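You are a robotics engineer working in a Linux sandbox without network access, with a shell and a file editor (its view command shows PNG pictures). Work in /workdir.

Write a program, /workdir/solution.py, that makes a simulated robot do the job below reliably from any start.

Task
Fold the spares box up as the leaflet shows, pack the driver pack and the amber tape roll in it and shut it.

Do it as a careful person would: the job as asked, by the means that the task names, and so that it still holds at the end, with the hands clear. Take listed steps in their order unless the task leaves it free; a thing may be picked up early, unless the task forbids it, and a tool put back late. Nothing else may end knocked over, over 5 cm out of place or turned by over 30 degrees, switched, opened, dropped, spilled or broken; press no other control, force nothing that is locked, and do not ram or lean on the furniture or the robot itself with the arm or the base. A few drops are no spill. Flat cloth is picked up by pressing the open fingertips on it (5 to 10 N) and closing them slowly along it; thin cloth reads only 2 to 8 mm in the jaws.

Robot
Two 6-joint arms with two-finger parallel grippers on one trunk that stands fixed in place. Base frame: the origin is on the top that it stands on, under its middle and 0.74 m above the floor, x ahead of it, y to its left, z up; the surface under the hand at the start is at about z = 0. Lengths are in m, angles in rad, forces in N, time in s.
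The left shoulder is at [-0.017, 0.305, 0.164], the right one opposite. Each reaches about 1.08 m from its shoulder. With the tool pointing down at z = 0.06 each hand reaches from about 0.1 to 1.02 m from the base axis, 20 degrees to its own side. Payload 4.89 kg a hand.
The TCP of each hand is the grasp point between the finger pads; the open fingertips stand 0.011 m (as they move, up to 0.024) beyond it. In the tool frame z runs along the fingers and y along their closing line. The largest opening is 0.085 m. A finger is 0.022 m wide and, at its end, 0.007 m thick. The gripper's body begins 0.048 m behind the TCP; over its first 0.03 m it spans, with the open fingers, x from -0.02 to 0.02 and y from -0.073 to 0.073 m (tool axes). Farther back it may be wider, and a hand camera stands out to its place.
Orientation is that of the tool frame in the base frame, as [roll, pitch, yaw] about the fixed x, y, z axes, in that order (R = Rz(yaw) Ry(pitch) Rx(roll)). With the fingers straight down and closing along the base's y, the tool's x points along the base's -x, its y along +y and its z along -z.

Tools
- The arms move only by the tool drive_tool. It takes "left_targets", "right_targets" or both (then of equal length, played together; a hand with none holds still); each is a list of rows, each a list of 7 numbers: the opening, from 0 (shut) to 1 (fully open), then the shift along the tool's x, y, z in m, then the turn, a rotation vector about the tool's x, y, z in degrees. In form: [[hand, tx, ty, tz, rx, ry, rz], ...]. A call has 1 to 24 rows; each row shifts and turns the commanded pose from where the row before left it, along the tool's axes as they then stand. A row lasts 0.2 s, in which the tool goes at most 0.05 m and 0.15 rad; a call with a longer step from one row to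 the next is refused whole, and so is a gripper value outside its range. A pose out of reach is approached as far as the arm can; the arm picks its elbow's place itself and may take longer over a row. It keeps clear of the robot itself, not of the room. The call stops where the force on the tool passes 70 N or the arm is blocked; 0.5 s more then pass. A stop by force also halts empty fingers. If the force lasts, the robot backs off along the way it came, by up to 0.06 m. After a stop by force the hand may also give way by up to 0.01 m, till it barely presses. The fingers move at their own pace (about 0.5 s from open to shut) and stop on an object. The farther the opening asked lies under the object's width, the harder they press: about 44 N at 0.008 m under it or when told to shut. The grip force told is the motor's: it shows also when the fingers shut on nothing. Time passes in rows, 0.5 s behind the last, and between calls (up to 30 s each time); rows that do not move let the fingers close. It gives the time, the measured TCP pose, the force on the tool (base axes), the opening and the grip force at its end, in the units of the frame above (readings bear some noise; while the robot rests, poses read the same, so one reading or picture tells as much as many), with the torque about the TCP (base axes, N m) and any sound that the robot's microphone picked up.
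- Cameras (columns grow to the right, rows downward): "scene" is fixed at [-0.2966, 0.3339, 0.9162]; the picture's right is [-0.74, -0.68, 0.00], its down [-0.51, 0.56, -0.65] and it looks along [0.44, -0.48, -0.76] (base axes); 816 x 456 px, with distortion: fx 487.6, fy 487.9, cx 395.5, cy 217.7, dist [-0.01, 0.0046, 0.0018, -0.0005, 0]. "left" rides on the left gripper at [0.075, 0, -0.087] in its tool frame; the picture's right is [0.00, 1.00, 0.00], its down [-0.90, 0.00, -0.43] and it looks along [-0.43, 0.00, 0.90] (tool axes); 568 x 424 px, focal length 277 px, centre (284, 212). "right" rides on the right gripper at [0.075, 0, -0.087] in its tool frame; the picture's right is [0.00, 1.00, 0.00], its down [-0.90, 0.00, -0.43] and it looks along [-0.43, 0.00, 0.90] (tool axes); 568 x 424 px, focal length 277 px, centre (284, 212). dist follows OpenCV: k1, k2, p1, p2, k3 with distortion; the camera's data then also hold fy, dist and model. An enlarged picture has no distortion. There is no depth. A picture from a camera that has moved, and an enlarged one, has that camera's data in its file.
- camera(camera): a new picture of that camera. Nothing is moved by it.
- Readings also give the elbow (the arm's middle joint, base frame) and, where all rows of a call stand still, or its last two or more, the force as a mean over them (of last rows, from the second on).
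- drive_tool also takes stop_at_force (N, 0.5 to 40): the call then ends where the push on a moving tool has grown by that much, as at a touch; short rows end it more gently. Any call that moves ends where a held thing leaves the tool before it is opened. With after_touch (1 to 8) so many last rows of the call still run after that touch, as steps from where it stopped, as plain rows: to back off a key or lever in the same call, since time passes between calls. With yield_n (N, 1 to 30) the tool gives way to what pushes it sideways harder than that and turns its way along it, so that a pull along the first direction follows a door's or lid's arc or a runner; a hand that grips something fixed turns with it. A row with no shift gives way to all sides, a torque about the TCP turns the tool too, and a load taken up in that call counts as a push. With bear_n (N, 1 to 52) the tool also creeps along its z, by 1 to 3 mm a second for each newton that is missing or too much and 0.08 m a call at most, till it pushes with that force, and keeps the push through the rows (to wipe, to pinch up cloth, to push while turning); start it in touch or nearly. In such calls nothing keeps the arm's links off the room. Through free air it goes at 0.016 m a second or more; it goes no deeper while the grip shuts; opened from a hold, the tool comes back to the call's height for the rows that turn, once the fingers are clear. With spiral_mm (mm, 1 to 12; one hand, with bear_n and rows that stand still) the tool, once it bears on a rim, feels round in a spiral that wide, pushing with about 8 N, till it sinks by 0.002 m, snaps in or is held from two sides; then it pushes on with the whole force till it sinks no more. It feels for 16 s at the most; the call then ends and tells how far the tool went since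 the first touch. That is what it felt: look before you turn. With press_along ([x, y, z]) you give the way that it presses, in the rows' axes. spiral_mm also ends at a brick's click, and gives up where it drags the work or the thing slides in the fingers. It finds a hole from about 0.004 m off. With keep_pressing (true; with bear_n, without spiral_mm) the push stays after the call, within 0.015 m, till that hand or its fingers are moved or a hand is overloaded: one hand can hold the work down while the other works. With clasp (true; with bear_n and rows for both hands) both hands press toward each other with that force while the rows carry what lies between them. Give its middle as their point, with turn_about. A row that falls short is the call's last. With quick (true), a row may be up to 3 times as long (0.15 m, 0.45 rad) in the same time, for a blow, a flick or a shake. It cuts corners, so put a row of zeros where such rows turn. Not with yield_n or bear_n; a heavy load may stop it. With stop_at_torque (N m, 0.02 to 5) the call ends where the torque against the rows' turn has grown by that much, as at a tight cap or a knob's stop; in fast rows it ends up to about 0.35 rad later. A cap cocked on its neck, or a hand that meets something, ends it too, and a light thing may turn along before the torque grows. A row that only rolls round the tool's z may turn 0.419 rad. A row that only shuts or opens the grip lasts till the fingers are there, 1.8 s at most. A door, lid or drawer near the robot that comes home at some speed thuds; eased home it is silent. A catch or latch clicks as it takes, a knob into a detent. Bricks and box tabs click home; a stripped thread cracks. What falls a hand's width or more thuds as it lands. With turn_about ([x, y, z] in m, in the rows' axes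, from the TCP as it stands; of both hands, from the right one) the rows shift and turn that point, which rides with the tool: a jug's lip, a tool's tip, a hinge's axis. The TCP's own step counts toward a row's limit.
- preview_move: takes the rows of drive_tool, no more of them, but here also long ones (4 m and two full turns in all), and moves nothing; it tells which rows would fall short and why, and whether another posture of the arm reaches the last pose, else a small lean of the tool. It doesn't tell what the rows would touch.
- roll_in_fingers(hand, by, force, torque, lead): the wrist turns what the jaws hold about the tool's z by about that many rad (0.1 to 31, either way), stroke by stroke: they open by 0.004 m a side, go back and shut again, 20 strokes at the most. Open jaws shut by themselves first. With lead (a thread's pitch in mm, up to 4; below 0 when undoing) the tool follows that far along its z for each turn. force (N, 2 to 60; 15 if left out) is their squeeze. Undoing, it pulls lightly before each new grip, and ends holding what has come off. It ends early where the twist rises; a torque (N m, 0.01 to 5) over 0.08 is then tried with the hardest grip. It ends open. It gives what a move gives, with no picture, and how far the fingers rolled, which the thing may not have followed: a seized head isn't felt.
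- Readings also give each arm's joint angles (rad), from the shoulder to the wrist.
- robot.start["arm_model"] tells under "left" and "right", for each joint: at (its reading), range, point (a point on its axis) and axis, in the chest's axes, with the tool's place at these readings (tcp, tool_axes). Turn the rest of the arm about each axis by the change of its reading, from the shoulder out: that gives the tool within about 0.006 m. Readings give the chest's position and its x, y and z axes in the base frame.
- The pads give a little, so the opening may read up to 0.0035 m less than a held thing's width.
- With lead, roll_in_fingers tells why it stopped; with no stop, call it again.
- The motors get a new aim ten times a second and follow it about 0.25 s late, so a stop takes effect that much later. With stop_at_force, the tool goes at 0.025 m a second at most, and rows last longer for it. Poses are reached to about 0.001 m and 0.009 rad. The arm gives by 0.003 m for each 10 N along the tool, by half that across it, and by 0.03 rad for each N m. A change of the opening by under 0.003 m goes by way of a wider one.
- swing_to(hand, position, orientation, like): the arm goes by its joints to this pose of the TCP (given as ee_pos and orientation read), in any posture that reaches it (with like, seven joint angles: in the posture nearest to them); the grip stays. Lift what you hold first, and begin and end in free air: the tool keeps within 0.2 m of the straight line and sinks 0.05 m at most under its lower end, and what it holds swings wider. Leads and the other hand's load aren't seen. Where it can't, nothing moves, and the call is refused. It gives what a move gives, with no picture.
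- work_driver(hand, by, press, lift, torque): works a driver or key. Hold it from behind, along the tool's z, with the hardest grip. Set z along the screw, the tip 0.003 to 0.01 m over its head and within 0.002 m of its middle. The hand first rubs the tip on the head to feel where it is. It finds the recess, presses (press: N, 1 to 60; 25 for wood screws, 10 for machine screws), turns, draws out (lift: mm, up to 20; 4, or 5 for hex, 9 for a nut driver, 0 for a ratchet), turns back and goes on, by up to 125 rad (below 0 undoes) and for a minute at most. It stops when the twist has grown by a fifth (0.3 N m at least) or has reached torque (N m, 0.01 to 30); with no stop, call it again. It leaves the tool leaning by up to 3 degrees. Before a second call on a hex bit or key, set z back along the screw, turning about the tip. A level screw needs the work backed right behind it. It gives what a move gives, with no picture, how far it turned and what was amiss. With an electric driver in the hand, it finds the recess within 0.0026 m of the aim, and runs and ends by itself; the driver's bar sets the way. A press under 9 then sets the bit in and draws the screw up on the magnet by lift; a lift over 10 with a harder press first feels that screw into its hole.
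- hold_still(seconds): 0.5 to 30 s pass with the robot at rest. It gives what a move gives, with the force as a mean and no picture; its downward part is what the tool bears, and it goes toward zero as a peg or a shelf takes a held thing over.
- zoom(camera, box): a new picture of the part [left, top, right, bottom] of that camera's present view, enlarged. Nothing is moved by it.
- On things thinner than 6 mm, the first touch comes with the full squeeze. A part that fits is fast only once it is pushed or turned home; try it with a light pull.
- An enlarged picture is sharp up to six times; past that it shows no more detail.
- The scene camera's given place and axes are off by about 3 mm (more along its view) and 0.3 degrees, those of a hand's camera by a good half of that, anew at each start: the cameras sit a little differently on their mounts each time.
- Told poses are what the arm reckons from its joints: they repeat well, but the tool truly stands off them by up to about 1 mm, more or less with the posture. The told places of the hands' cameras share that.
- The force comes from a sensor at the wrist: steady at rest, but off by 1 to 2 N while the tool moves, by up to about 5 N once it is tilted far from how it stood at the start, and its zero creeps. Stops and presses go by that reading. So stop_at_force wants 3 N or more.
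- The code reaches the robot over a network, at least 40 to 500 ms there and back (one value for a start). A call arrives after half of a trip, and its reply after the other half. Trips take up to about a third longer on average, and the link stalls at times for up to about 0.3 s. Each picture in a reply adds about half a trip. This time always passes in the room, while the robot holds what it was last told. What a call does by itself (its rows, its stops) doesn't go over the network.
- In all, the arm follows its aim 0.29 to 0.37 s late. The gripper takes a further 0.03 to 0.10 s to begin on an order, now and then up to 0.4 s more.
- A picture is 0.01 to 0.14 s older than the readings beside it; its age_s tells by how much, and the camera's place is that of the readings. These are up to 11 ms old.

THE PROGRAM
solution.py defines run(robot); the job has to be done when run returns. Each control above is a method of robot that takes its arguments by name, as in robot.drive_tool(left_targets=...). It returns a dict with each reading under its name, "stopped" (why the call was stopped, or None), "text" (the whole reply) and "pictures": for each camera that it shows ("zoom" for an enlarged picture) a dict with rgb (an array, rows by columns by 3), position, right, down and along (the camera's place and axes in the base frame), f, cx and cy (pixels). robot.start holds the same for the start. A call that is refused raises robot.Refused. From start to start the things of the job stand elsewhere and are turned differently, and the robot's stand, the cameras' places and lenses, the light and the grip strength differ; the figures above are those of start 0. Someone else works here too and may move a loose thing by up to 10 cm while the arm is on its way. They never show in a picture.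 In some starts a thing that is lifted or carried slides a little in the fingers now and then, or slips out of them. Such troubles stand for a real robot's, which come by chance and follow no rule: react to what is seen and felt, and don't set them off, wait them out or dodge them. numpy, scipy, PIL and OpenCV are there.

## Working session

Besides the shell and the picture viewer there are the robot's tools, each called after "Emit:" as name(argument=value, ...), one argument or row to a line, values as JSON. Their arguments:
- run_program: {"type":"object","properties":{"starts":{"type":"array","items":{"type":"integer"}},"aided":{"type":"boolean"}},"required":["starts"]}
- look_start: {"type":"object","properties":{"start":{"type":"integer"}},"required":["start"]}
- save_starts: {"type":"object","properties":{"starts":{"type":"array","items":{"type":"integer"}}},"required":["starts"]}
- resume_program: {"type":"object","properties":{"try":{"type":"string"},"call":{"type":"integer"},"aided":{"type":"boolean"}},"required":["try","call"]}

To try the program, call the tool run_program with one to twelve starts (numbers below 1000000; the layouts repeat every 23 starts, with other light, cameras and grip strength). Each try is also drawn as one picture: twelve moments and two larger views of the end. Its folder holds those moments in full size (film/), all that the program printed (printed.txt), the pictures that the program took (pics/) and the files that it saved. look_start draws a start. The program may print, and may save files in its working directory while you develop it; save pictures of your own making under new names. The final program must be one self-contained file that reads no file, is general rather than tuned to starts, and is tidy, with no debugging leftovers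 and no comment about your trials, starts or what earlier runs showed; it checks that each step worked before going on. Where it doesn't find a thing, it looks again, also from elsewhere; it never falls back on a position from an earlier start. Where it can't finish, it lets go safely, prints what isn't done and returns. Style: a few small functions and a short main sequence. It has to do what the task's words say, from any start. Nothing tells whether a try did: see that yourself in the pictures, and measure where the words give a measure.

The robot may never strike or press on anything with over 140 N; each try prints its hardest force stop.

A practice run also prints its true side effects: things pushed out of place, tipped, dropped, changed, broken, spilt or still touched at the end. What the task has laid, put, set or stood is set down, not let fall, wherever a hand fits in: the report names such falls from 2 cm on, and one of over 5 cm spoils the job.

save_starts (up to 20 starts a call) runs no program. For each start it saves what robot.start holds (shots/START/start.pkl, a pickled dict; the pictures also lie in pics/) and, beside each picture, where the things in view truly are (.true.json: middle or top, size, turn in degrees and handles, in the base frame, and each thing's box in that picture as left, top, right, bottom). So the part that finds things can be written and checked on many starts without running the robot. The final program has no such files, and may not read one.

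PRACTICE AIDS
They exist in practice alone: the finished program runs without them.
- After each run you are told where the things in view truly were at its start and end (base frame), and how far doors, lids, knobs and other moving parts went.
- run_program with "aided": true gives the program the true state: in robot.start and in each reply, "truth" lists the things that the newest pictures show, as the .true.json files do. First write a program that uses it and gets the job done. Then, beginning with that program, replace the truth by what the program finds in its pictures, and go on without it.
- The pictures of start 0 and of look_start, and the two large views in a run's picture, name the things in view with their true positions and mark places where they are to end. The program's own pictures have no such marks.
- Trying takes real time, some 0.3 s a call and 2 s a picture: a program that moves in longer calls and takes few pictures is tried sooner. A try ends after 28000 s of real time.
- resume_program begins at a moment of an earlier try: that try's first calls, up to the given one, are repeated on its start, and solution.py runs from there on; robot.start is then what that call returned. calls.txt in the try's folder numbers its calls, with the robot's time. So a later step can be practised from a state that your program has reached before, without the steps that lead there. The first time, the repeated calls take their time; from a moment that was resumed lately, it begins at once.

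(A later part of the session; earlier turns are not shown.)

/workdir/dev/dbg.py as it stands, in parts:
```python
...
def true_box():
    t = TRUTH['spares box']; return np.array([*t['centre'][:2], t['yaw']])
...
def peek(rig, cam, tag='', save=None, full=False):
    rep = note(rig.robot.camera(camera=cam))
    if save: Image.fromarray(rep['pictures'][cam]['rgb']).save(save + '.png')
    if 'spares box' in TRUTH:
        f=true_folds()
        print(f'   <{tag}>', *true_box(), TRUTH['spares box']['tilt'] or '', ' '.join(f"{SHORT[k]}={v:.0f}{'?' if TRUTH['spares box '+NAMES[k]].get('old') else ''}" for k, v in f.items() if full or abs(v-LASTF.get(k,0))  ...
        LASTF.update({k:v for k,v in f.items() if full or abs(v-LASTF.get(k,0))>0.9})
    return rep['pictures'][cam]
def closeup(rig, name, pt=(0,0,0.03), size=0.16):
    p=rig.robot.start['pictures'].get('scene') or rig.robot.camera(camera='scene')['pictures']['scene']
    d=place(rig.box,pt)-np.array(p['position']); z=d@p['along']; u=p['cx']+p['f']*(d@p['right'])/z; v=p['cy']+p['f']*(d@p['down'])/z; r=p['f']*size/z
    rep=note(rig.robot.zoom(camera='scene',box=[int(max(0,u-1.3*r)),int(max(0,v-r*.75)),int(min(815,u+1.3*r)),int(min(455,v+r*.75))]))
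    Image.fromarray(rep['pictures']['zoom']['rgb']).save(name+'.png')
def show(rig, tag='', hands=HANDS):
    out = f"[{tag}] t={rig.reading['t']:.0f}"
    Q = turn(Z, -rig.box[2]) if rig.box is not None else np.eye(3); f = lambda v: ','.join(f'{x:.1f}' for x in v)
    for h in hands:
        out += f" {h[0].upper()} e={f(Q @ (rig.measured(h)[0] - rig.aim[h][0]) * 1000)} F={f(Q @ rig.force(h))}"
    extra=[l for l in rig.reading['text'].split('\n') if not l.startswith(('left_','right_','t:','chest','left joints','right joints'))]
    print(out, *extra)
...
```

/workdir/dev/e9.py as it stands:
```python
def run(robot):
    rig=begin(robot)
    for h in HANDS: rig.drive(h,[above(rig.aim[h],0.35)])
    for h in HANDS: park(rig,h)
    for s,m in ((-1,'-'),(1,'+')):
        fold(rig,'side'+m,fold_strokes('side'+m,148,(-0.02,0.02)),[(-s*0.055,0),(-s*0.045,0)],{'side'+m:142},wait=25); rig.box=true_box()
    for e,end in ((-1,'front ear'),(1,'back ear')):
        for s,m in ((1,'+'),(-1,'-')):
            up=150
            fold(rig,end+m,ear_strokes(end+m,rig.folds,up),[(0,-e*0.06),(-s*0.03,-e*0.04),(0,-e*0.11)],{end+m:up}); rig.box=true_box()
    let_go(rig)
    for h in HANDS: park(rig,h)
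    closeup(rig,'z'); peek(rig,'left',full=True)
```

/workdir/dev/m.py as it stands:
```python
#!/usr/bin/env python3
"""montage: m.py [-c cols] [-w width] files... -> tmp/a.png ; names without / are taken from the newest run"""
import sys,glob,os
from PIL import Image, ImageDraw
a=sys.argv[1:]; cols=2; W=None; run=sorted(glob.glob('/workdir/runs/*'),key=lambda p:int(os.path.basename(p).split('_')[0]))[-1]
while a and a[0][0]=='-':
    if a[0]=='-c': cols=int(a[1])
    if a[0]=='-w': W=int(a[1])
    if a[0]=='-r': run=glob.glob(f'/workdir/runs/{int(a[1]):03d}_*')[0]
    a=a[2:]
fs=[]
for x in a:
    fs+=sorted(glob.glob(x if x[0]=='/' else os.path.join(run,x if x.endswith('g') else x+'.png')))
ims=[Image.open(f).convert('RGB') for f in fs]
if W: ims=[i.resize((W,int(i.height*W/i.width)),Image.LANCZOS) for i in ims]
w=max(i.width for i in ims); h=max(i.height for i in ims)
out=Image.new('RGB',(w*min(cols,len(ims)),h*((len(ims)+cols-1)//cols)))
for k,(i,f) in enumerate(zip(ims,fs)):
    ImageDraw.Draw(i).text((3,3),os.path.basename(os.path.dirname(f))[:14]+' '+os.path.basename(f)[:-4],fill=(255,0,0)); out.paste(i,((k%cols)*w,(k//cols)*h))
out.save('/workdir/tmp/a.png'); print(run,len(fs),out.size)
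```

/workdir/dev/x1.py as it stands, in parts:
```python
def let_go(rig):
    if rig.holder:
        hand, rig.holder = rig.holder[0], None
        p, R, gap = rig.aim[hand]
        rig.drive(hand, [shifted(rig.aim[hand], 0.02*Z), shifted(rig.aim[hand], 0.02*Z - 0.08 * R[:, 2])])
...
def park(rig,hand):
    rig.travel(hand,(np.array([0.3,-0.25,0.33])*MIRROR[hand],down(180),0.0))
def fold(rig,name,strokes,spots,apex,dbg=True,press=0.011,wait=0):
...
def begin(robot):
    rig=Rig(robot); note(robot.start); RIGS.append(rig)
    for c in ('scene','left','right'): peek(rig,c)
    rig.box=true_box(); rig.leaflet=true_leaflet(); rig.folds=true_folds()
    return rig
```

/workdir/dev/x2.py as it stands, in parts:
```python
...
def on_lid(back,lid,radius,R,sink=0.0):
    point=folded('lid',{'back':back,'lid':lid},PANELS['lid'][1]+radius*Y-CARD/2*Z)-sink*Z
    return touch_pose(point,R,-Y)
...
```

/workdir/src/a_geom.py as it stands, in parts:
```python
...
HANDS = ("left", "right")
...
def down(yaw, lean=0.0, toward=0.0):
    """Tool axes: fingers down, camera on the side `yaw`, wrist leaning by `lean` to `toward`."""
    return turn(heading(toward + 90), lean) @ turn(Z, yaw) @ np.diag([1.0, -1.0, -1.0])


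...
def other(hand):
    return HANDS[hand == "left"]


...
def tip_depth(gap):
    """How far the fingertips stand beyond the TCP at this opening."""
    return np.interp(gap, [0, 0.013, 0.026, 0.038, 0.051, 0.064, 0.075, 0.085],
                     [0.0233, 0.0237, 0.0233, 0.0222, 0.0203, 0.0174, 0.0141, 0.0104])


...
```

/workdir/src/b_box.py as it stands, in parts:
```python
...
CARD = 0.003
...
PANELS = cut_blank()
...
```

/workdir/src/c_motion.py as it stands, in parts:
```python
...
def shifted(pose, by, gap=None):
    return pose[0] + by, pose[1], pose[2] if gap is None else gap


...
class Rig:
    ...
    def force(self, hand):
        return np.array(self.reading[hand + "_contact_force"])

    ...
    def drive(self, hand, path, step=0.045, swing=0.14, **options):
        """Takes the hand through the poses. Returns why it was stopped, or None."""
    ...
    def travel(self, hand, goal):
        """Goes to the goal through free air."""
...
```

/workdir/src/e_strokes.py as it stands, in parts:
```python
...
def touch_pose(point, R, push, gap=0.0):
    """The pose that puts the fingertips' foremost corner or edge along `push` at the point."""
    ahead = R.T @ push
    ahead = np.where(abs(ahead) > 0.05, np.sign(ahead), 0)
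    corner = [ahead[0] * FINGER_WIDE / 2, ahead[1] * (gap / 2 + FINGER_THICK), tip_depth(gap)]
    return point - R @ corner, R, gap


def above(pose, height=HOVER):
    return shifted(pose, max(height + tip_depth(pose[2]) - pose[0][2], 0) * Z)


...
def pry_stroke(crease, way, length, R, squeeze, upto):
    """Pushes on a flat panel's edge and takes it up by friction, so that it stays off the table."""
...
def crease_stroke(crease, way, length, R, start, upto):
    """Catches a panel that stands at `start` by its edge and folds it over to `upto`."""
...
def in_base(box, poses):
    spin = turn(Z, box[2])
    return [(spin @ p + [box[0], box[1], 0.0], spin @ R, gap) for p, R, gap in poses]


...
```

Emit:
resume_program(
  try="027_start4",
  call=261,
  aided=true,
)

```text
start 4: the program ran to its end; ended at 528 s after 51 calls; force stops 1, the hardest at 71 N; side effects: spares box lid is still touched; picture: runs/029_start4/film.png
truly, at the start (base frame, m): spares box middle [0.248, -0.04, 0.002], turned 160.0 degrees; spares box inside top [0.248, -0.042, 0.003], turned 160.0 degrees; amber tape roll middle [0.004, 0.179, 0.008], turned 50.0 degrees; box leaflet middle [0.564, -0.037, 0.133], turned -85.0 degrees; spares box left front ear middle [0.39, 0.022, 0.002], turned to -0.0 degrees (shut 90.0, open 0.0); spares box left side middle [0.354, -0.079, 0.002], turned to 0.0 degrees (shut 90.0, open 0.0); spares box left back ear middle [0.317, -0.179, 0.002], turned to 0.0 degrees (shut 90.0, open 0.0); spares box front wall middle [0.285, 0.06, 0.002], turned to -0.0 degrees (shut 90.0, open 0.0); spares box wall top middle [0.295, 0.087, 0.002], turned to -0.0 degrees (shut 90.0, open 0.0); spares box inner wall middle [0.305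, 0.114, 0.002], turned to -0.0 degrees (shut 90.0, open 0.0); spares box left lid wing middle [0.271, -0.275, 0.002], turned to 0.0 degrees (shut 90.0, open 0.0); spares box back wall middle [0.211, -0.141, 0.002], turned to -0.0 degrees (shut 90.0, open 0.0)
truly, at the end (base frame, m): spares box middle [0.281, 0.223, 0.002], turned -176.0 degrees; driver pack middle [0.202, 0.337, 0.009], turned 95.0 degrees; spares box inside top [0.281, 0.221, 0.003], turned -176.0 degrees; amber tape roll middle [0.004, 0.179, 0.008], turned 50.0 degrees; spares box lid middle [0.289, 0.107, 0.12], turned to 31.6 degrees (shut 90.0, open 0.0); spares box lid flap middle [0.288, 0.123, 0.194], turned to 99.9 degrees (shut 90.0, open 0.0); spares box right lid wing middle [0.201, 0.119, 0.124], turned to 73.8 degrees (shut 90.0, open 0.0); spares box left lid wing middle [0.376, 0.131, 0.124], turned to 71.4 degrees (shut 90.0, open 0.0); spares box back wall middle [0.288, 0.126, 0.022], turned to 54.5 degrees (shut 90.0, open 0.0); spares box right back ear middle [0.229, 0.14, 0.027], turned to 89.6 degrees (shut 90.0, open 0.0); spares box left back ear middle [0.345, 0.149, 0.027], turned to 90.2 degrees (shut 90.0, open 0.0); spares box right side middle [0.195, 0.217, 0.027], turned to 89.2 degrees (shut 90.0, open 0.0); spares box left side middle [0.368, 0.229, 0.027], turned to 89.2 degrees (shut 90.0, open 0.0); box leaflet middle [0.564, -0.037, 0.133], turned -85.0 degrees
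truly, parts that move: spares box left front ear turns from 90 (shut) to 0 (open) degrees: -0 at the start, -0 to 89.6 on the way, 89.6 at the end; spares box left side turns from 90 (shut) to 0 (open) degrees: 0 at the start, 0 to 89.3 on the way, 89.2 at the end; spares box left back ear turns from 90 (shut) to 0 (open) degrees: 0 at the start, 0 to 90.5 on the way, 90.2 at the end; spares box front wall turns from 90 (shut) to 0 (open) degrees: -0 at the start, -0 to 89.4 on the way, 89.4 at the end; spares box wall top turns from 90 (shut) to 0 (open) degrees: -0 at the start, -0 to 90.4 on the way, 90.3 at the end; spares box inner wall turns from 90 (shut) to 0 (open) degrees: -0 at the start, -0 to 88.9 on the way, 88.9 at the end; spares box left lid wing turns from 90 (shut) to 0 (open) degrees: 0 at the start, 0 to 71.5 on the way, 71.4 at the end; spares box back wall turns from 90 (shut) to 0 (open) degrees: -0 at the start, -0.1 to 90.5 on the way, 54.5 at the end
```

```bash
cd /workdir && dev/l | cut -c1-300; tail -1 $(ls -d runs/* | tail -1)/calls.txt; dev/m.py -c 4 -w 400 raise 'l[0-9]*' z
```

```text
## /workdir/runs/029_start4
   <> 0.284 0.041 -179.0  S-=89 FE-=90 BE-=90 BE+=90 FR=89 RIM=90 IN=89 W-=72 W+=74 FL=99
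   <> 0.284 0.041 -179.0  
   <> 0.284 0.041 -179.0  S+=89
## lift right 0.027 [-0.     -0.0335  0.0287] 0.0
[0] t=484 L e=-0.6,-0.3,10.7 F=5.7,-2.6,32.3 R e=0.4,0.3,-0.3 F=-0.2,0.4,-0.9
   <apex> 0.285 0.041 -179.0  
[1] t=487 L e=-0.7,0.0,10.8 F=4.5,-0.9,31.3 R e=-0.2,0.2,0.4 F=-0.0,-0.7,-8.4
   <apex> 0.285 0.04 -179.0  BK=32 LID=11 FL=96
[2] t=489 L e=-0.7,-0.1,10.8 F=4.4,-1.3,31.7 R e=-0.6,0.8,-0.3 F=-0.4,0.6,-6.3
   <apex> 0.285 0.04 -179.0  BK=6 LID=-2
   <rest> 0.285 0.04 -179.0  
## raise right 0.014 [-0.     -0.0335  0.0287] 0.0
[0] t=495 L e=-1.0,0.0,10.8 F=4.0,-0.7,30.7 R e=0.3,1.0,0.4 F=-0.3,-0.3,0.5
   <apex> 0.285 0.04 -179.0  
[1] t=499 L e=-1.2,-0.4,10.8 F=2.9,-1.8,31.1 R e=-0.3,1.0,-0.0 F=0.2,1.4,-0.3
   <apex> 0.286 0.04 -179.0  BK=46 LID=18 FL=98
[2] t=501 L e=-1.2,-0.4,10.8 F=3.1,-1.8,31.4 R e=-0.2,0.7,-0.1 F=-0.4,2.0,0.2
   <apex> 0.286 0.04 -179.0  BK=78 LID=16
[3] t=502 L e=-1.5,-0.2,10.8 F=2.6,-2.1,30.7 R e=-1.0,0.6,-0.6 F=0.5,1.2,-0.2
   <apex> 0.286 0.04 -179.0  BK=85
[4] t=504 L e=-1.5,-0.1,10.8 F=2.6,-1.9,30.9 R e=-0.5,0.4,-0.5 F=-1.1,1.5,1.1
   <apex> 0.286 0.04 -179.0  BK=90 LID=18
[5] t=506 L e=-1.5,-0.1,10.8 F=2.3,-2.0,31.0 R e=-0.6,1.0,-0.0 F=-0.2,1.3,0.3
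   <apex> 0.286 0.04 -179.0  LID=28
   <rest> 0.286 0.04 -179.0  
   <> 0.282 0.123 -177.0  BK=73 LID=16
[40] t=510 R e=-1.2,0.4,-0.7 F=-0.4,0.4,0.1
   <> 0.282 0.133 -176.0  BK=77
[50] t=512 R e=-1.3,0.9,-1.2 F=-0.2,1.2,0.7
   <> 0.282 0.15 -176.0  
[60] t=514 R e=-1.4,0.7,-1.0 F=-0.2,1.1,0.4
   <> 0.282 0.164 -176.0  BK=78
[70] t=516 R e=-1.3,0.7,-0.6 F=0.3,0.6,0.5
   <> 0.282 0.176 -176.0  
[75] t=517 R e=-1.4,1.0,-1.0 F=-0.4,0.7,0.2
   <> 0.282 0.181 -176.0  
[80] t=519 R e=-1.0,0.3,-0.2 F=0.0,0.8,0.4
   <> 0.283 0.187 -176.0  
[85] t=520 R e=-1.3,1.1,10.4 F=4.0,6.8,27.8
   <> 0.283 0.187 -176.0  BK=77 LID=19 FL=99
[90] t=522 R e=-1.7,0.2,22.0 F=4.4,11.8,52.3
   <> 0.283 0.188 -176.0  BK=78 LID=18 FL=108
[93] t=523 R e=0.0,0.0,0.0 F=-0.2,1.0,-0.6 stops so far: 1, the hardest at 71 N stopped in row 1 (right hand): the force on the tool passed its limit at 71 N (the readings are from after the stop); the commanded pose is now the measured one
   <> 0.282 0.222 -176.0  BK=52 LID=37 FL=101
   <> 0.281 0.223 -176.0  BK=54 LID=32
Traceback (most recent call last):
  File "solution.py", line 656, in run
    try: _run(robot)
         ~~~~^^^^^^^
  File "solution.py", line 651, in run
    for h in HANDS: park(rig,h)
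                    ~~~~^^^^^^^
  File "solution.py", line 569, in park
    rig.travel(hand,(np.array([0.3,-0.25,0.33])*MIRROR[hand],down(180),0.0))
    ~~~~~~~~~~^^^^^^^^^^^^^^^^^^^^^^^^^^^^^^^^^^^^^^^^^^^^^^^^^^^^^^^^^^^^^^
  File "solution.py", line 348, in travel
    raise Failed(f"the {hand} arm has no clear way")
<run_path>.Failed: the left arm has no clear way

t: 525.6
left_ee_pos: [0.282, 0.2009, 0.1003]
left_orientation: [3.141, 0.384, 1.588]
left_contact_force: [0.9, 0.2, -1.0]
left_ft_torque: [-0.08, 0.16, -0.08]
left_opening: 0.0805
left_grasp_force: 0.0
left_joint angles: [-0.024, -0.538, 0.0, 2.656, 2.115, 1.187, -1.578]
left_elbow: [-0.1581, 0.4079, 0.5289]
right_ee_pos: [0.2861, 0.0849, 0.1606]
right_orientation: [3.138, -0.006, 1.585]
right_contact_force: [0.3, -0.5, -0.2]
right_ft_torque: [0.05, 0.05, 0.0]
right_opening: 0.0
right_grasp_force: 24.5
right_joint angles: [0.906, 0.202, 0.0, 1.84, 2.051, 1.571, 2.463]
right_elbow: [0.107, -0.348, 0.5801]
right joints allow a turn about the tool's z of: [0.524, -5.411]
chest position: [-0.0, 0.0001, 0.1641]
chest axes: [[1.0, 0.0, 0.0], [0.0, 1.0, 0.0], [0.0, 0.0, 1.0]]
stops so far: 1, the hardest at 71 N
left aim [0.282  0.201  0.1003] [-0.0258 -0.5382  2.6562  2.1152  1.1868 -1.5799]
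right aim [0.2862 0.0855 0.1598] [0.9049 0.2054 1.8398 2.0528 1.5692 2.4615]
312 527.8 s hold_still
/workdir/runs/029_start4 11 (1600, 894)
```

```bash
cd /workdir && cat > dev/e13.py <<'E'
def rim_hold(rig,hand):
    R=down(-90,22,-90)
    p=np.array([0,-0.0832,0.0535])-tip_depth(0)*R[:,2]+0.005*R[:,0]
    pose=in_base(rig.box,[(p,R,0.0)])[0]; ax=pose[1][:,2]
    rig.travel(hand,shifted(pose,-0.04*ax))
    rig.drive(hand,[shifted(pose,-0.004*ax),shifted(pose,0.004*ax-0.005*Z)],0.005); rig.holder=(hand,pose)
def run(robot):
    rig=begin(robot); hand='right'
    rim_hold(rig,'left'); show(rig,'hold'); peek(rig,'left'); rig.box=true_box()
    R=down(90)
    st=pry_stroke(np.array([0,0.0817,CARD/2]),Y,0.2054,R,0.005,45)[:2]
    st[1]=(st[1][0],0.012)
    out=touch_pose(np.array([0,0.3,0.006]),R,-Y)
    st+=[([shifted(out,0.1*Z)],0.015),([out]+[on_lid(a,0,0.153,R,0.014) for a in (6,12,20,30,45,60)],0.02),([on_lid(a,0,0.153,R,0.014) for a in (70,80,89)],0.02)]
    st+=[([on_lid(89,a,0.138,R) for a in L],0.012) for L in ((10,20,30),(40,),(50,),(60,),(70,),(75,),(80,),(85,),(90,),(93,))]
    rig.travel(hand,in_base(rig.box,st[0][0])[0])
    for i,(leg,step) in enumerate(st):
        stop=rig.drive(hand,in_base(rig.box,leg),step); show(rig,i); peek(rig,hand,save=f'r{i:02d}')
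        if i>4: peek(rig,'left',save=f'l{i:02d}')
        if stop or np.linalg.norm(rig.force(hand))>30: break
    rig.drive(hand,[shifted(rig.aim[hand],0.06*Z)],0.01); peek(rig,other(hand),save='l99'); let_go(rig)
    closeup(rig,'z',(0,0.0,0.02),0.18); peek(rig,'left',full=True)
E
dev/b x1 x2 e13 zz
```

```text
(no output)
```

Emit:
resume_program(
  try="027_start4",
  call=261,
  aided=true,
)

```text
start 4: the program ran to its end; ended at 515 s after 32 calls; force stops 0; side effects: none; picture: runs/030_start4/film.png
truly, at the start (base frame, m): spares box middle [0.248, -0.04, 0.002], turned 160.0 degrees; spares box inside top [0.248, -0.042, 0.003], turned 160.0 degrees; amber tape roll middle [0.004, 0.179, 0.008], turned 50.0 degrees; box leaflet middle [0.564, -0.037, 0.133], turned -85.0 degrees; spares box left front ear middle [0.39, 0.022, 0.002], turned to -0.0 degrees (shut 90.0, open 0.0); spares box left side middle [0.354, -0.079, 0.002], turned to 0.0 degrees (shut 90.0, open 0.0); spares box left back ear middle [0.317, -0.179, 0.002], turned to 0.0 degrees (shut 90.0, open 0.0); spares box front wall middle [0.285, 0.06, 0.002], turned to -0.0 degrees (shut 90.0, open 0.0); spares box wall top middle [0.295, 0.087, 0.002], turned to -0.0 degrees (shut 90.0, open 0.0); spares box inner wall middle [0.305, 0.114, 0.002], turned to -0.0 degrees (shut 90.0, open 0.0); spares box left lid wing middle [0.271, -0.275, 0.002], turned to 0.0 degrees (shut 90.0, open 0.0); spares box back wall middle [0.211, -0.141, 0.002], turned to -0.0 degrees (shut 90.0, open 0.0)
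truly, at the end (base frame, m): spares box middle [0.285, 0.037, 0.002], turned -179.0 degrees; driver pack middle [0.224, 0.221, 0.009], turned 68.0 degrees; spares box inside top [0.285, 0.036, 0.003], turned -179.0 degrees; amber tape roll middle [0.004, 0.179, 0.008], turned 50.0 degrees; spares box wall top middle [0.284, 0.116, 0.053], turned to 89.0 degrees (shut 90.0, open 0.0); spares box front wall middle [0.284, 0.119, 0.027], turned to 89.4 degrees (shut 90.0, open 0.0); spares box inner wall middle [0.284, 0.112, 0.028], turned to 90.2 degrees (shut 90.0, open 0.0); spares box right front ear middle [0.226, 0.115, 0.027], turned to 89.6 degrees (shut 90.0, open 0.0); spares box right side middle [0.198, 0.036, 0.027], turned to 89.2 degrees (shut 90.0, open 0.0); spares box left side middle [0.372, 0.038, 0.027], turned to 89.2 degrees (shut 90.0, open 0.0); spares box lid flap middle [0.287, -0.158, 0.165], turned to 99.4 degrees (shut 90.0, open 0.0); spares box right lid wing middle [0.199, -0.119, 0.108], turned to 73.8 degrees (shut 90.0, open 0.0); spares box left lid wing middle [0.376, -0.117, 0.107], turned to 67.5 degrees (shut 90.0, open 0.0); spares box lid middle [0.287, -0.131, 0.094], turned to 16.2 degrees (shut 90.0, open 0.0); spares box left back ear middle [0.344, -0.04, 0.027], turned to 90.7 degrees (shut 90.0, open 0.0); spares box right back ear middle [0.227, -0.042, 0.027], turned to 90.0 degrees (shut 90.0, open 0.0)
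truly, parts that move: spares box left front ear turns from 90 (shut) to 0 (open) degrees: -0 at the start, -0 to 89.6 on the way, 89.6 at the end; spares box left side turns from 90 (shut) to 0 (open) degrees: 0 at the start, 0 to 89.3 on the way, 89.2 at the end; spares box left back ear turns from 90 (shut) to 0 (open) degrees: 0 at the start, 0 to 97.8 on the way, 90.7 at the end; spares box front wall turns from 90 (shut) to 0 (open) degrees: -0 at the start, -0 to 90.6 on the way, 89.4 at the end; spares box wall top turns from 90 (shut) to 0 (open) degrees: -0 at the start, -0 to 90.4 on the way, 89 at the end; spares box inner wall turns from 90 (shut) to 0 (open) degrees: -0 at the start, -0 to 90.2 on the way, 90.2 at the end; spares box left lid wing turns from 90 (shut) to 0 (open) degrees: 0 at the start, 0 to 71.5 on the way, 67.5 at the end; spares box back wall turns from 90 (shut) to 0 (open) degrees: -0 at the start, -0.1 to 90.8 on the way, 37.2 at the end
```

```bash
cd /workdir && dev/l | cut -c1-300; tail -1 $(ls -d runs/* | tail -1)/calls.txt; dev/m.py -c 4 -w 400 'l[0-9]*' z
```

```text
## /workdir/runs/030_start4
   <> 0.284 0.041 -179.0  S-=89 FE-=90 BE-=90 BE+=90 FR=89 RIM=90 IN=89 W-=72 W+=74 FL=99
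   <> 0.284 0.041 -179.0  
   <> 0.284 0.041 -179.0  S+=89
[hold] t=482 L e=-1.0,-1.4,7.5 F=2.5,-6.4,19.7 R e=0.0,0.1,0.0 F=0.3,0.1,0.9
   <> 0.285 0.04 -179.0  FR=90
[0] t=488 L e=-1.2,-1.2,7.5 F=1.8,-6.2,20.1 R e=0.6,0.7,0.5 F=0.1,-0.0,0.7
   <> 0.285 0.04 -179.0  
[1] t=493 L e=-1.4,-1.4,7.5 F=1.3,-6.9,19.4 R e=0.1,0.1,0.4 F=0.2,2.6,0.1
   <> 0.285 0.04 -179.0  BK=24 LID=27 FL=101
[2] t=495 L e=-1.5,-1.0,7.5 F=0.8,-5.1,19.6 R e=0.3,1.3,-0.2 F=-0.2,0.1,0.2
   <> 0.285 0.04 -179.0  BK=4 LID=6 FL=100
[3] t=500 L e=-1.5,-0.9,7.4 F=0.4,-4.4,19.6 R e=-0.3,0.3,0.1 F=0.6,1.9,0.0
   <> 0.285 0.04 -179.0  BK=36 LID=30
[4] t=502 L e=-1.4,-0.8,7.7 F=0.8,-4.5,19.2 R e=-0.9,0.7,0.1 F=-0.8,2.0,-0.1
   <> 0.285 0.04 -179.0  BK=67
[5] t=505 L e=-1.4,-0.7,7.7 F=0.6,-4.2,18.9 R e=-1.3,0.3,-0.3 F=0.4,1.5,0.1
   <> 0.285 0.04 -179.0  BK=90 LID=28
   <> 0.285 0.04 -179.0  
[6] t=508 L e=-1.4,-0.7,7.7 F=0.6,-4.2,19.0 R e=-1.2,0.5,-0.6 F=-0.1,1.4,0.3
   <> 0.285 0.04 -179.0  LID=38
   <> 0.285 0.039 -179.0  
[7] t=510 L e=-1.6,-3.5,7.4 F=1.4,-15.2,19.9 R e=-1.1,3.1,14.9 F=4.5,20.3,39.4
   <> 0.285 0.04 -179.0 3 BE-=95 BE+=95 LID=41 W-=70
   <> 0.285 0.04 -179.0 3 BE-=98 BE+=98 RIM=89
   <> 0.285 0.037 -179.0  BE-=91 BE+=90 FR=89 BK=37 LID=16 W-=68
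   <> 0.285 0.037 -179.0  S-=89 S+=89 FE-=90? FE+=90 BE-=91 BE+=90 FR=89 RIM=89 IN=89? BK=37 LID=16 W-=68 W+=74 FL=99
293 514.9 s camera
/workdir/runs/030_start4 5 (1600, 596)
```

```bash
cd /workdir && python3 - <<'E'
s=open('dev/e13.py').read()
s=s.replace("""    rim_hold(rig,'left'); show""","""    for s,m in ((-1,'-'),(1,'+')):
        _,c,w,_=PANELS['wing'+m]
        def sts():
            for flip in (0,180):
                st=crease_stroke(c,w,0.0418,down(flip),60,165); o=shifted(st[0][0][0],0.015*Z)
                yield [([above(o),o],0.04)]+st[1:]
        fold(rig,'wing'+m,sts(),[(-s*0.045,0.2),(-s*0.03,0.15),(0,0.12)],{'wing'+m:160},wait=12); rig.box=true_box()
    let_go(rig)
    for h in HANDS: park(rig,h)
    closeup(rig,'y')
    rim_hold(rig,'left'); show""")
open('dev/e14.py','w').write(s)
E
dev/b x1 x2 e14 zz
```

```text
(no output)
```

Emit:
resume_program(
  try="027_start4",
  call=261,
  aided=true,
)

```text
start 4: the program ran to its end; ended at 586 s after 74 calls; force stops 1, the hardest at 86 N; side effects: none; picture: runs/031_start4/film.png
truly, at the start (base frame, m): spares box middle [0.248, -0.04, 0.002], turned 160.0 degrees; spares box inside top [0.248, -0.042, 0.003], turned 160.0 degrees; amber tape roll middle [0.004, 0.179, 0.008], turned 50.0 degrees; box leaflet middle [0.564, -0.037, 0.133], turned -85.0 degrees; spares box left front ear middle [0.39, 0.022, 0.002], turned to -0.0 degrees (shut 90.0, open 0.0); spares box left side middle [0.354, -0.079, 0.002], turned to 0.0 degrees (shut 90.0, open 0.0); spares box left back ear middle [0.317, -0.179, 0.002], turned to 0.0 degrees (shut 90.0, open 0.0); spares box front wall middle [0.285, 0.06, 0.002], turned to -0.0 degrees (shut 90.0, open 0.0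); spares box wall top middle [0.295, 0.087, 0.002], turned to -0.0 degrees (shut 90.0, open 0.0); spares box inner wall middle [0.305, 0.114, 0.002], turned to -0.0 degrees (shut 90.0, open 0.0); spares box left lid wing middle [0.271, -0.275, 0.002], turned to 0.0 degrees (shut 90.0, open 0.0); spares box back wall middle [0.211, -0.141, 0.002], turned to -0.0 degrees (shut 90.0, open 0.0)
truly, at the end (base frame, m): spares box middle [0.285, 0.039, 0.002], turned -179.0 degrees; driver pack middle [0.224, 0.221, 0.009], turned 68.0 degrees; spares box inside top [0.286, 0.037, 0.003], turned -179.0 degrees; amber tape roll middle [0.004, 0.179, 0.008], turned 50.0 degrees; spares box wall top middle [0.284, 0.117, 0.053], turned to 90.1 degrees (shut 90.0, open 0.0); spares box front wall middle [0.284, 0.121, 0.027], turned to 89.4 degrees (shut 90.0, open 0.0); spares box inner wall middle [0.284, 0.114, 0.027], turned to 89.1 degrees (shut 90.0, open 0.0); spares box right front ear middle [0.226, 0.116, 0.027], turned to 89.6 degrees (shut 90.0, open 0.0); spares box lid flap middle [0.287, -0.04, 0.186], turned to 99.2 degrees (shut 90.0, open 0.0); spares box left side middle [0.372, 0.041, 0.027], turned to 89.3 degrees (shut 90.0, open 0.0); spares box right side middle [0.199, 0.037, 0.027], turned to 89.3 degrees (shut 90.0, open 0.0); spares box left lid wing middle [0.367, -0.047, 0.117], turned to 97.1 degrees (shut 90.0, open 0.0); spares box lid middle [0.288, -0.068, 0.116], turned to 47.9 degrees (shut 90.0, open 0.0); spares box right lid wing middle [0.208, -0.05, 0.117], turned to 97.3 degrees (shut 90.0, open 0.0); spares box left back ear middle [0.345, -0.039, 0.027], turned to 88.9 degrees (shut 90.0, open 0.0); spares box right back ear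 middle [0.229, -0.041, 0.027], turned to 88.8 degrees (shut 90.0, open 0.0)
truly, parts that move: spares box left front ear turns from 90 (shut) to 0 (open) degrees: -0 at the start, -0 to 89.6 on the way, 89.6 at the end; spares box left side turns from 90 (shut) to 0 (open) degrees: 0 at the start, 0 to 89.3 on the way, 89.3 at the end; spares box left back ear turns from 90 (shut) to 0 (open) degrees: 0 at the start, 0 to 90.5 on the way, 88.9 at the end; spares box front wall turns from 90 (shut) to 0 (open) degrees: -0 at the start, -0 to 90.5 on the way, 89.4 at the end; spares box wall top turns from 90 (shut) to 0 (open) degrees: -0 at the start, -0 to 90.4 on the way, 90.1 at the end; spares box inner wall turns from 90 (shut) to 0 (open) degrees: -0 at the start, -0 to 89.1 on the way, 89.1 at the end; spares box left lid wing turns from 90 (shut) to 0 (open) degrees: 0 at the start, 0 to 162.2 on the way, 97.1 at the end; spares box back wall turns from 90 (shut) to 0 (open) degrees: -0 at the start, -0.1 to 90.5 on the way, 48.2 at the end
```

```bash
cd /workdir && dev/l | cut -c1-300; grep zoom $(ls -d runs/* | tail -1)/calls.txt | tail -2; dev/m.py -c 4 -w 400 'l[0-9]*' z
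```

```text
## /workdir/runs/031_start4
   <> 0.284 0.041 -179.0  S-=89 FE-=90 BE-=90 BE+=90 FR=89 RIM=90 IN=89 W-=72 W+=74 FL=99
   <> 0.284 0.041 -179.0  
   <> 0.284 0.041 -179.0  S+=89
## wing- right 0.026 [-0.      0.1178  0.0272] 0.1
[1] t=500 L e=0.0,-0.7,8.8 F=2.1,-3.5,19.2 R e=-0.9,0.9,1.3 F=-2.0,0.5,3.6
   <apex> 0.285 0.04 -179.0  W-=162
   <rest> 0.285 0.04 -179.0  W-=97
## wing+ right 0.026 [-0.      0.1178  0.0272] 0.1
[1] t=522 L e=-0.3,-0.5,8.8 F=1.5,-2.6,18.8 R e=-0.6,0.1,1.1 F=1.7,0.1,3.0
   <apex> 0.285 0.04 -179.0  W+=163
   <rest> 0.285 0.04 -179.0  W+=98
[hold] t=539 L e=-0.2,-1.5,7.8 F=2.9,-4.1,22.4 R e=-0.1,-0.1,-0.2 F=-0.3,0.1,-0.2
   <> 0.285 0.04 -179.0  FE+=91 FR=90
[0] t=545 L e=-0.4,-1.4,7.8 F=2.2,-3.7,22.3 R e=0.2,0.3,0.1 F=0.3,1.3,0.6
   <> 0.285 0.04 -179.0  
[1] t=551 L e=-0.6,-2.0,7.8 F=1.0,-5.7,21.8 R e=-0.2,-0.4,-0.1 F=-0.2,3.3,0.3
   <> 0.285 0.041 -179.0  LID=25 FL=101
[2] t=553 L e=-0.7,-1.9,7.8 F=1.0,-5.1,21.6 R e=-0.1,0.0,-0.0 F=0.1,0.4,0.0
   <> 0.285 0.041 -179.0  LID=5 FL=100
[3] t=558 L e=-1.3,-2.0,7.8 F=0.5,-4.9,21.6 R e=-0.2,0.6,-0.0 F=0.0,2.0,0.1
   <> 0.285 0.04 -179.0  LID=28
[4] t=560 L e=-1.3,-2.0,7.8 F=0.5,-4.5,21.5 R e=-0.8,-0.5,0.1 F=0.4,1.4,0.4
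   <> 0.285 0.04 -179.0  BK=69 LID=27
[5] t=563 L e=-1.4,-1.9,7.9 F=2.3,-5.2,20.1 R e=-0.7,0.2,-0.4 F=-0.5,1.3,0.2
   <> 0.285 0.04 -179.0  BK=90 LID=28
   <> 0.285 0.04 -179.0  
[6] t=565 L e=-1.5,-1.8,7.9 F=2.0,-4.7,19.4 R e=-0.8,-0.1,-0.5 F=-0.6,1.9,1.1
   <> 0.285 0.04 -179.0  LID=38
   <> 0.285 0.04 -179.0  
[7] t=567 L e=-1.5,-1.7,7.9 F=1.4,-4.7,19.9 R e=-0.8,-0.0,-0.8 F=-0.9,1.0,0.4
   <> 0.285 0.04 -179.0  LID=48
   <> 0.285 0.04 -179.0  
[8] t=569 L e=-1.6,-1.7,7.9 F=1.4,-4.3,19.7 R e=-0.6,0.6,-0.2 F=0.5,1.5,0.9
   <> 0.285 0.04 -179.0  LID=58
   <> 0.285 0.04 -179.0  
[9] t=571 L e=-1.6,-1.6,7.9 F=1.5,-4.3,19.8 R e=-1.4,0.0,-0.4 F=0.5,0.6,0.9
   <> 0.286 0.04 -179.0  LID=69
   <> 0.286 0.04 -179.0  
[10] t=573 L e=-1.6,-1.6,7.8 F=1.3,-4.4,19.6 R e=-0.7,0.3,-0.1 F=-0.4,1.0,1.2
   <> 0.286 0.04 -179.0  LID=74
   <> 0.286 0.04 -179.0  
[11] t=575 L e=-1.7,-2.1,7.4 F=0.8,-8.3,18.4 R e=-1.2,0.1,3.3 F=-0.4,6.2,9.5
   <> 0.286 0.04 -179.0  LID=77
   <> 0.286 0.04 -179.0  
[12] t=577 L e=-1.8,-2.5,7.0 F=2.5,-12.5,17.3 R e=-1.5,0.2,7.3 F=-0.3,11.7,17.4
   <> 0.286 0.04 -179.0  FE+=90 LID=80
   <> 0.286 0.04 -179.0  
[13] t=579 L e=-1.8,-2.9,6.7 F=2.6,-16.9,15.0 R e=-1.8,0.8,10.9 F=0.1,15.9,24.9
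   <> 0.286 0.04 -179.0  LID=84
   <> 0.286 0.04 -179.0  
[14] t=580 L e=-1.7,-3.2,6.5 F=2.4,-20.3,14.7 R e=-2.1,1.3,12.2 F=1.7,18.9,29.3
   <> 0.286 0.04 -179.0  LID=86
   <> 0.286 0.04 -179.0 1 
   <> 0.286 0.039 -179.0  BE-=89 BK=85 LID=74
   <> 0.285 0.039 -179.0  S-=89 S+=89 FE-=90? FE+=90 BE-=89 BE+=89 FR=89 RIM=90 IN=89? BK=48 LID=48 W-=97 W+=97 FL=99
285 532.3 s zoom
334 585.1 s zoom
/workdir/runs/031_start4 12 (1600, 894)
```

View /workdir/tmp/a.png

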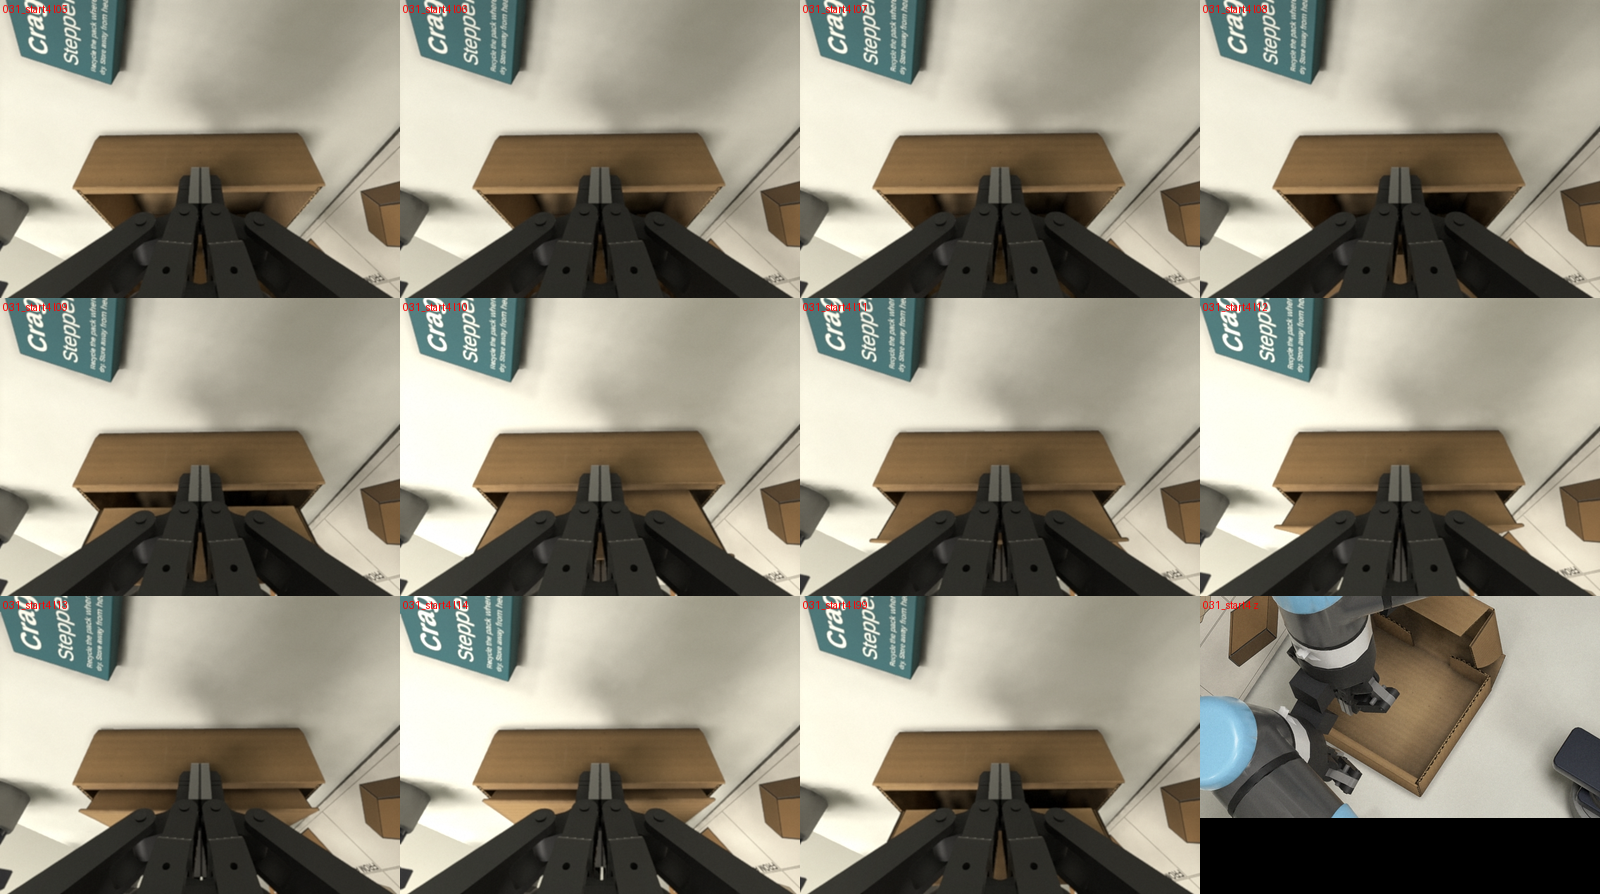

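```bash
cd /workdir; ls runs/031_start4/film; tail -12 runs/031_start4/calls.txt; dev/m.py -r 31 -c 2 -w 800 z '/workdir/runs/031_start4/film/09*'
```

```text
00_474s.png
01_474s.png
02_474s.png
03_500s.png
04_529s.png
05_529s.png
06_532s.png
07_532s.png
08_560s.png
09_585s.png
10_585s.png
11_586s.png
324 578.7 s drive_tool
325 578.8 s camera
326 579.2 s camera
327 580.3 s drive_tool
328 580.5 s camera
329 580.9 s camera
330 583.0 s drive_tool
331 583.1 s camera
332 584.8 s drive_tool
333 584.9 s camera
334 585.1 s zoom
335 585.7 s camera
/workdir/runs/031_start4 2 (1600, 500)
```

View /workdir/tmp/a.png

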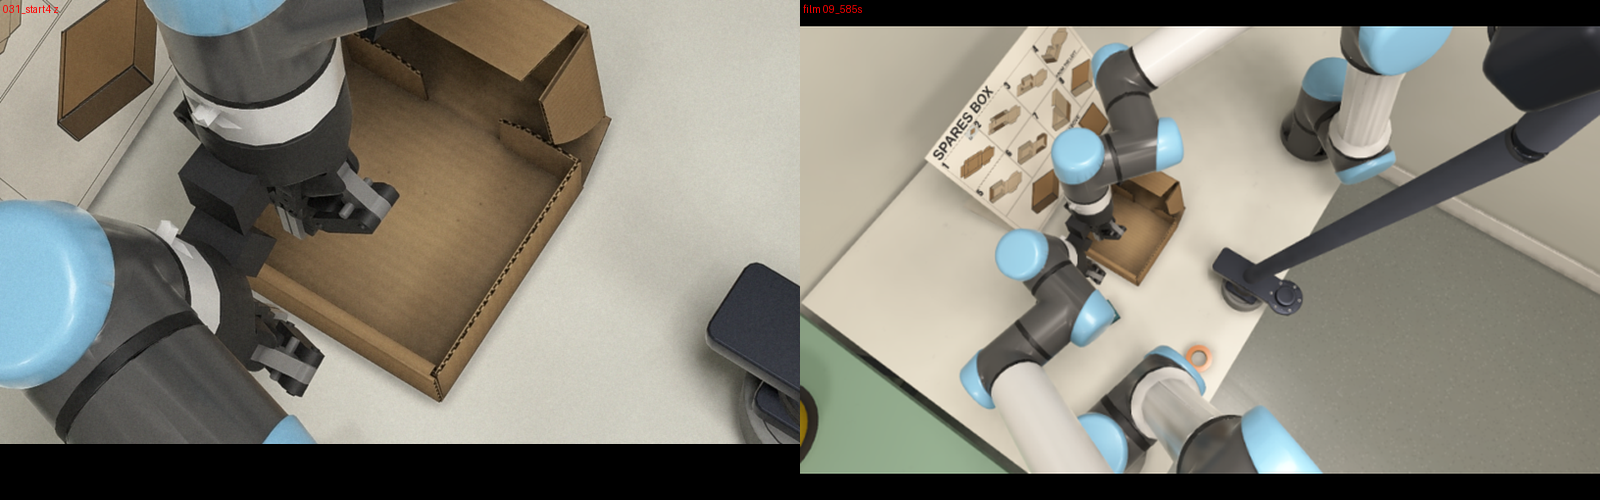

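```bash
cd /workdir && awk '$2>568 && $2<574' runs/031_start4/calls.txt; cat > dev/e15.py <<'E'
def run(robot):
    rig=begin(robot); hand='right'; R=down(90)
    for h in HANDS: rig.aim[h]=shifted(rig.aim[h],0*Z,0.0)
    rig.drive('left',[shifted(rig.aim['left'],0.012*Z),shifted(rig.aim['left'],0.02*Z+0.09*Y,0.08)],0.015); peek(rig,hand)
    for i,a in enumerate((75,80,85,88,90,92,94,96)):
        stop=rig.drive(hand,in_base(rig.box,[on_lid(89,a,0.138,R)]),0.008); show(rig,a,[hand]); peek(rig,hand,save=f'r{i:02d}'); peek(rig,'left',save=f'l{i:02d}')
        if stop or np.linalg.norm(rig.force(hand))>30: break
    robot.hold_still(seconds=10)
    for i in range(5):
        rig.drive(hand,[shifted(rig.aim[hand],0.008*Z)],0.004); show(rig,i,[hand]); peek(rig,hand); peek(rig,'left',save=f'l1{i}')
    closeup(rig,'z',(0,0.0,0.02),0.18); peek(rig,'left',full=True)
E
dev/b x1 x2 e15 zz
```

```text
309 569.2 s drive_tool
310 569.4 s camera
311 569.7 s camera
312 571.3 s drive_tool
313 571.4 s camera
314 571.8 s camera
315 573.1 s drive_tool
316 573.3 s camera
317 573.6 s camera
```

Emit:
resume_program(
  try="031_start4",
  call=314,
  aided=true,
)

```text
start 4: the program ran to its end; ended at 610 s after 48 calls; force stops 0; side effects: spares box lid is still touched; picture: runs/032_start4/film.png
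truly, at the start (base frame, m): spares box middle [0.248, -0.04, 0.002], turned 160.0 degrees; spares box inside top [0.248, -0.042, 0.003], turned 160.0 degrees; amber tape roll middle [0.004, 0.179, 0.008], turned 50.0 degrees; box leaflet middle [0.564, -0.037, 0.133], turned -85.0 degrees; spares box left front ear middle [0.39, 0.022, 0.002], turned to -0.0 degrees (shut 90.0, open 0.0); spares box left side middle [0.354, -0.079, 0.002], turned to 0.0 degrees (shut 90.0, open 0.0); spares box left back ear middle [0.317, -0.179, 0.002], turned to 0.0 degrees (shut 90.0, open 0.0); spares box front wall middle [0.285, 0.06, 0.002], turned to -0.0 degrees (shut 90.0, open 0.0); spares box wall top middle [0.295, 0.087, 0.002], turned to -0.0 degrees (shut 90.0, open 0.0); spares box inner wall middle [0.305, 0.114, 0.002], turned to -0.0 degrees (shut 90.0, open 0.0); spares box left lid wing middle [0.271, -0.275, 0.002], turned to 0.0 degrees (shut 90.0, open 0.0); spares box back wall middle [0.211, -0.141, 0.002], turned to -0.0 degrees (shut 90.0, open 0.0)
truly, at the end (base frame, m): spares box middle [0.286, 0.041, 0.002], turned -179.0 degrees; driver pack middle [0.224, 0.221, 0.009], turned 68.0 degrees; amber tape roll middle [0.004, 0.179, 0.008], turned 50.0 degrees; spares box lid flap middle [0.284, 0.107, 0.062], turned to 99.1 degrees (shut 90.0, open 0.0); spares box wall top middle [0.284, 0.119, 0.053], turned to 90.0 degrees (shut 90.0, open 0.0); spares box lid middle [0.286, 0.031, 0.068], turned to 81.9 degrees (shut 90.0, open 0.0); spares box front wall middle [0.284, 0.122, 0.027], turned to 89.4 degrees (shut 90.0, open 0.0); spares box right front ear middle [0.227, 0.118, 0.027], turned to 89.6 degrees (shut 90.0, open 0.0);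 spares box left lid wing middle [0.365, 0.04, 0.049], turned to 97.1 degrees (shut 90.0, open 0.0); spares box right lid wing middle [0.206, 0.036, 0.049], turned to 97.3 degrees (shut 90.0, open 0.0); spares box left side middle [0.372, 0.043, 0.027], turned to 89.5 degrees (shut 90.0, open 0.0); spares box right side middle [0.199, 0.039, 0.027], turned to 89.5 degrees (shut 90.0, open 0.0); spares box back wall middle [0.288, -0.043, 0.027], turned to 86.6 degrees (shut 90.0, open 0.0); spares box right back ear middle [0.229, -0.039, 0.027], turned to 89.4 degrees (shut 90.0, open 0.0); box leaflet middle [0.564, -0.037, 0.133], turned -85.0 degrees
truly, parts that move: spares box left front ear turns from 90 (shut) to 0 (open) degrees: -0 at the start, -0 to -0 on the way, -0 at the end; spares box left side turns from 90 (shut) to 0 (open) degrees: 0 at the start, 0 to 89.6 on the way, 89.5 at the end; spares box left back ear turns from 90 (shut) to 0 (open) degrees: 0 at the start, 0 to 90.5 on the way, 90.4 at the end; spares box front wall turns from 90 (shut) to 0 (open) degrees: -0 at the start, -0 to 90.5 on the way, 89.4 at the end; spares box wall top turns from 90 (shut) to 0 (open) degrees: -0 at the start, -0 to 90.4 on the way, 90 at the end; spares box inner wall turns from 90 (shut) to 0 (open) degrees: -0 at the start, -0 to 89.2 on the way, 89.2 at the end; spares box left lid wing turns from 90 (shut) to 0 (open) degrees: 0 at the start, 0 to 162.2 on the way, 97.1 at the end; spares box back wall turns from 90 (shut) to 0 (open) degrees: -0 at the start, -0.1 to 90.5 on the way, 86.6 at the end
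```

```bash
cd /workdir && dev/l | cut -c1-300 | grep -v '\.0  $'; dev/m.py -c 4 -w 400 'l0[0357]' 'l1[024]' z
```

```text
## /workdir/runs/032_start4
   <> 0.286 0.04 -179.0  S-=89 S+=89 BE-=90 BE+=90 FR=90 RIM=90 IN=89 BK=90 LID=69 W-=97 W+=97 FL=99
   <> 0.285 0.04 -179.0  FR=89
[75] t=576 R e=0.0,0.3,0.1 F=-0.2,0.2,0.6
   <> 0.286 0.04 -179.0  LID=73
[80] t=578 R e=0.5,-0.0,-0.2 F=-0.7,0.5,1.0
   <> 0.286 0.041 -179.0  LID=78
[85] t=580 R e=0.5,0.3,0.3 F=-0.8,1.0,1.1
   <> 0.286 0.041 -179.0  LID=83
[88] t=582 R e=-0.3,0.0,0.6 F=-0.1,-0.4,0.8
   <> 0.286 0.041 -179.0  LID=86
[90] t=583 R e=0.3,-0.5,-0.0 F=0.2,0.2,0.8
   <> 0.286 0.041 -179.0  LID=88
[92] t=585 R e=0.0,-0.6,0.2 F=-0.4,0.7,1.3
   <> 0.286 0.041 -179.0  LID=91
[94] t=586 R e=0.1,-0.7,1.8 F=0.2,1.7,5.8
   <> 0.286 0.041 -179.0  LID=92
[96] t=588 R e=0.1,-1.0,6.2 F=3.5,0.6,15.2
[0] t=601 R e=0.6,-0.4,0.2 F=-0.5,0.6,0.5
[1] t=603 R e=0.6,-0.5,0.0 F=-0.2,0.8,0.3
   <> 0.286 0.041 -179.0  BK=90 LID=89
[2] t=604 R e=0.5,-0.3,-0.2 F=-0.1,0.2,-0.9
   <> 0.286 0.041 -179.0  LID=87
   <> 0.286 0.041 -179.0  BK=88
[3] t=606 R e=0.5,-0.3,0.8 F=-0.5,0.2,0.0
   <> 0.286 0.041 -179.0  BK=87 LID=85
[4] t=608 R e=0.8,-0.0,0.4 F=-0.2,0.7,-0.3
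   <> 0.286 0.041 -179.0  LID=82
   <> 0.286 0.041 -179.0  S-=90 S+=90 FE+=90 BE-=90? BE+=89 FR=89 RIM=90 IN=89? BK=87 LID=82 W-=97 W+=97 FL=99
/workdir/runs/032_start4 8 (1600, 596)
```

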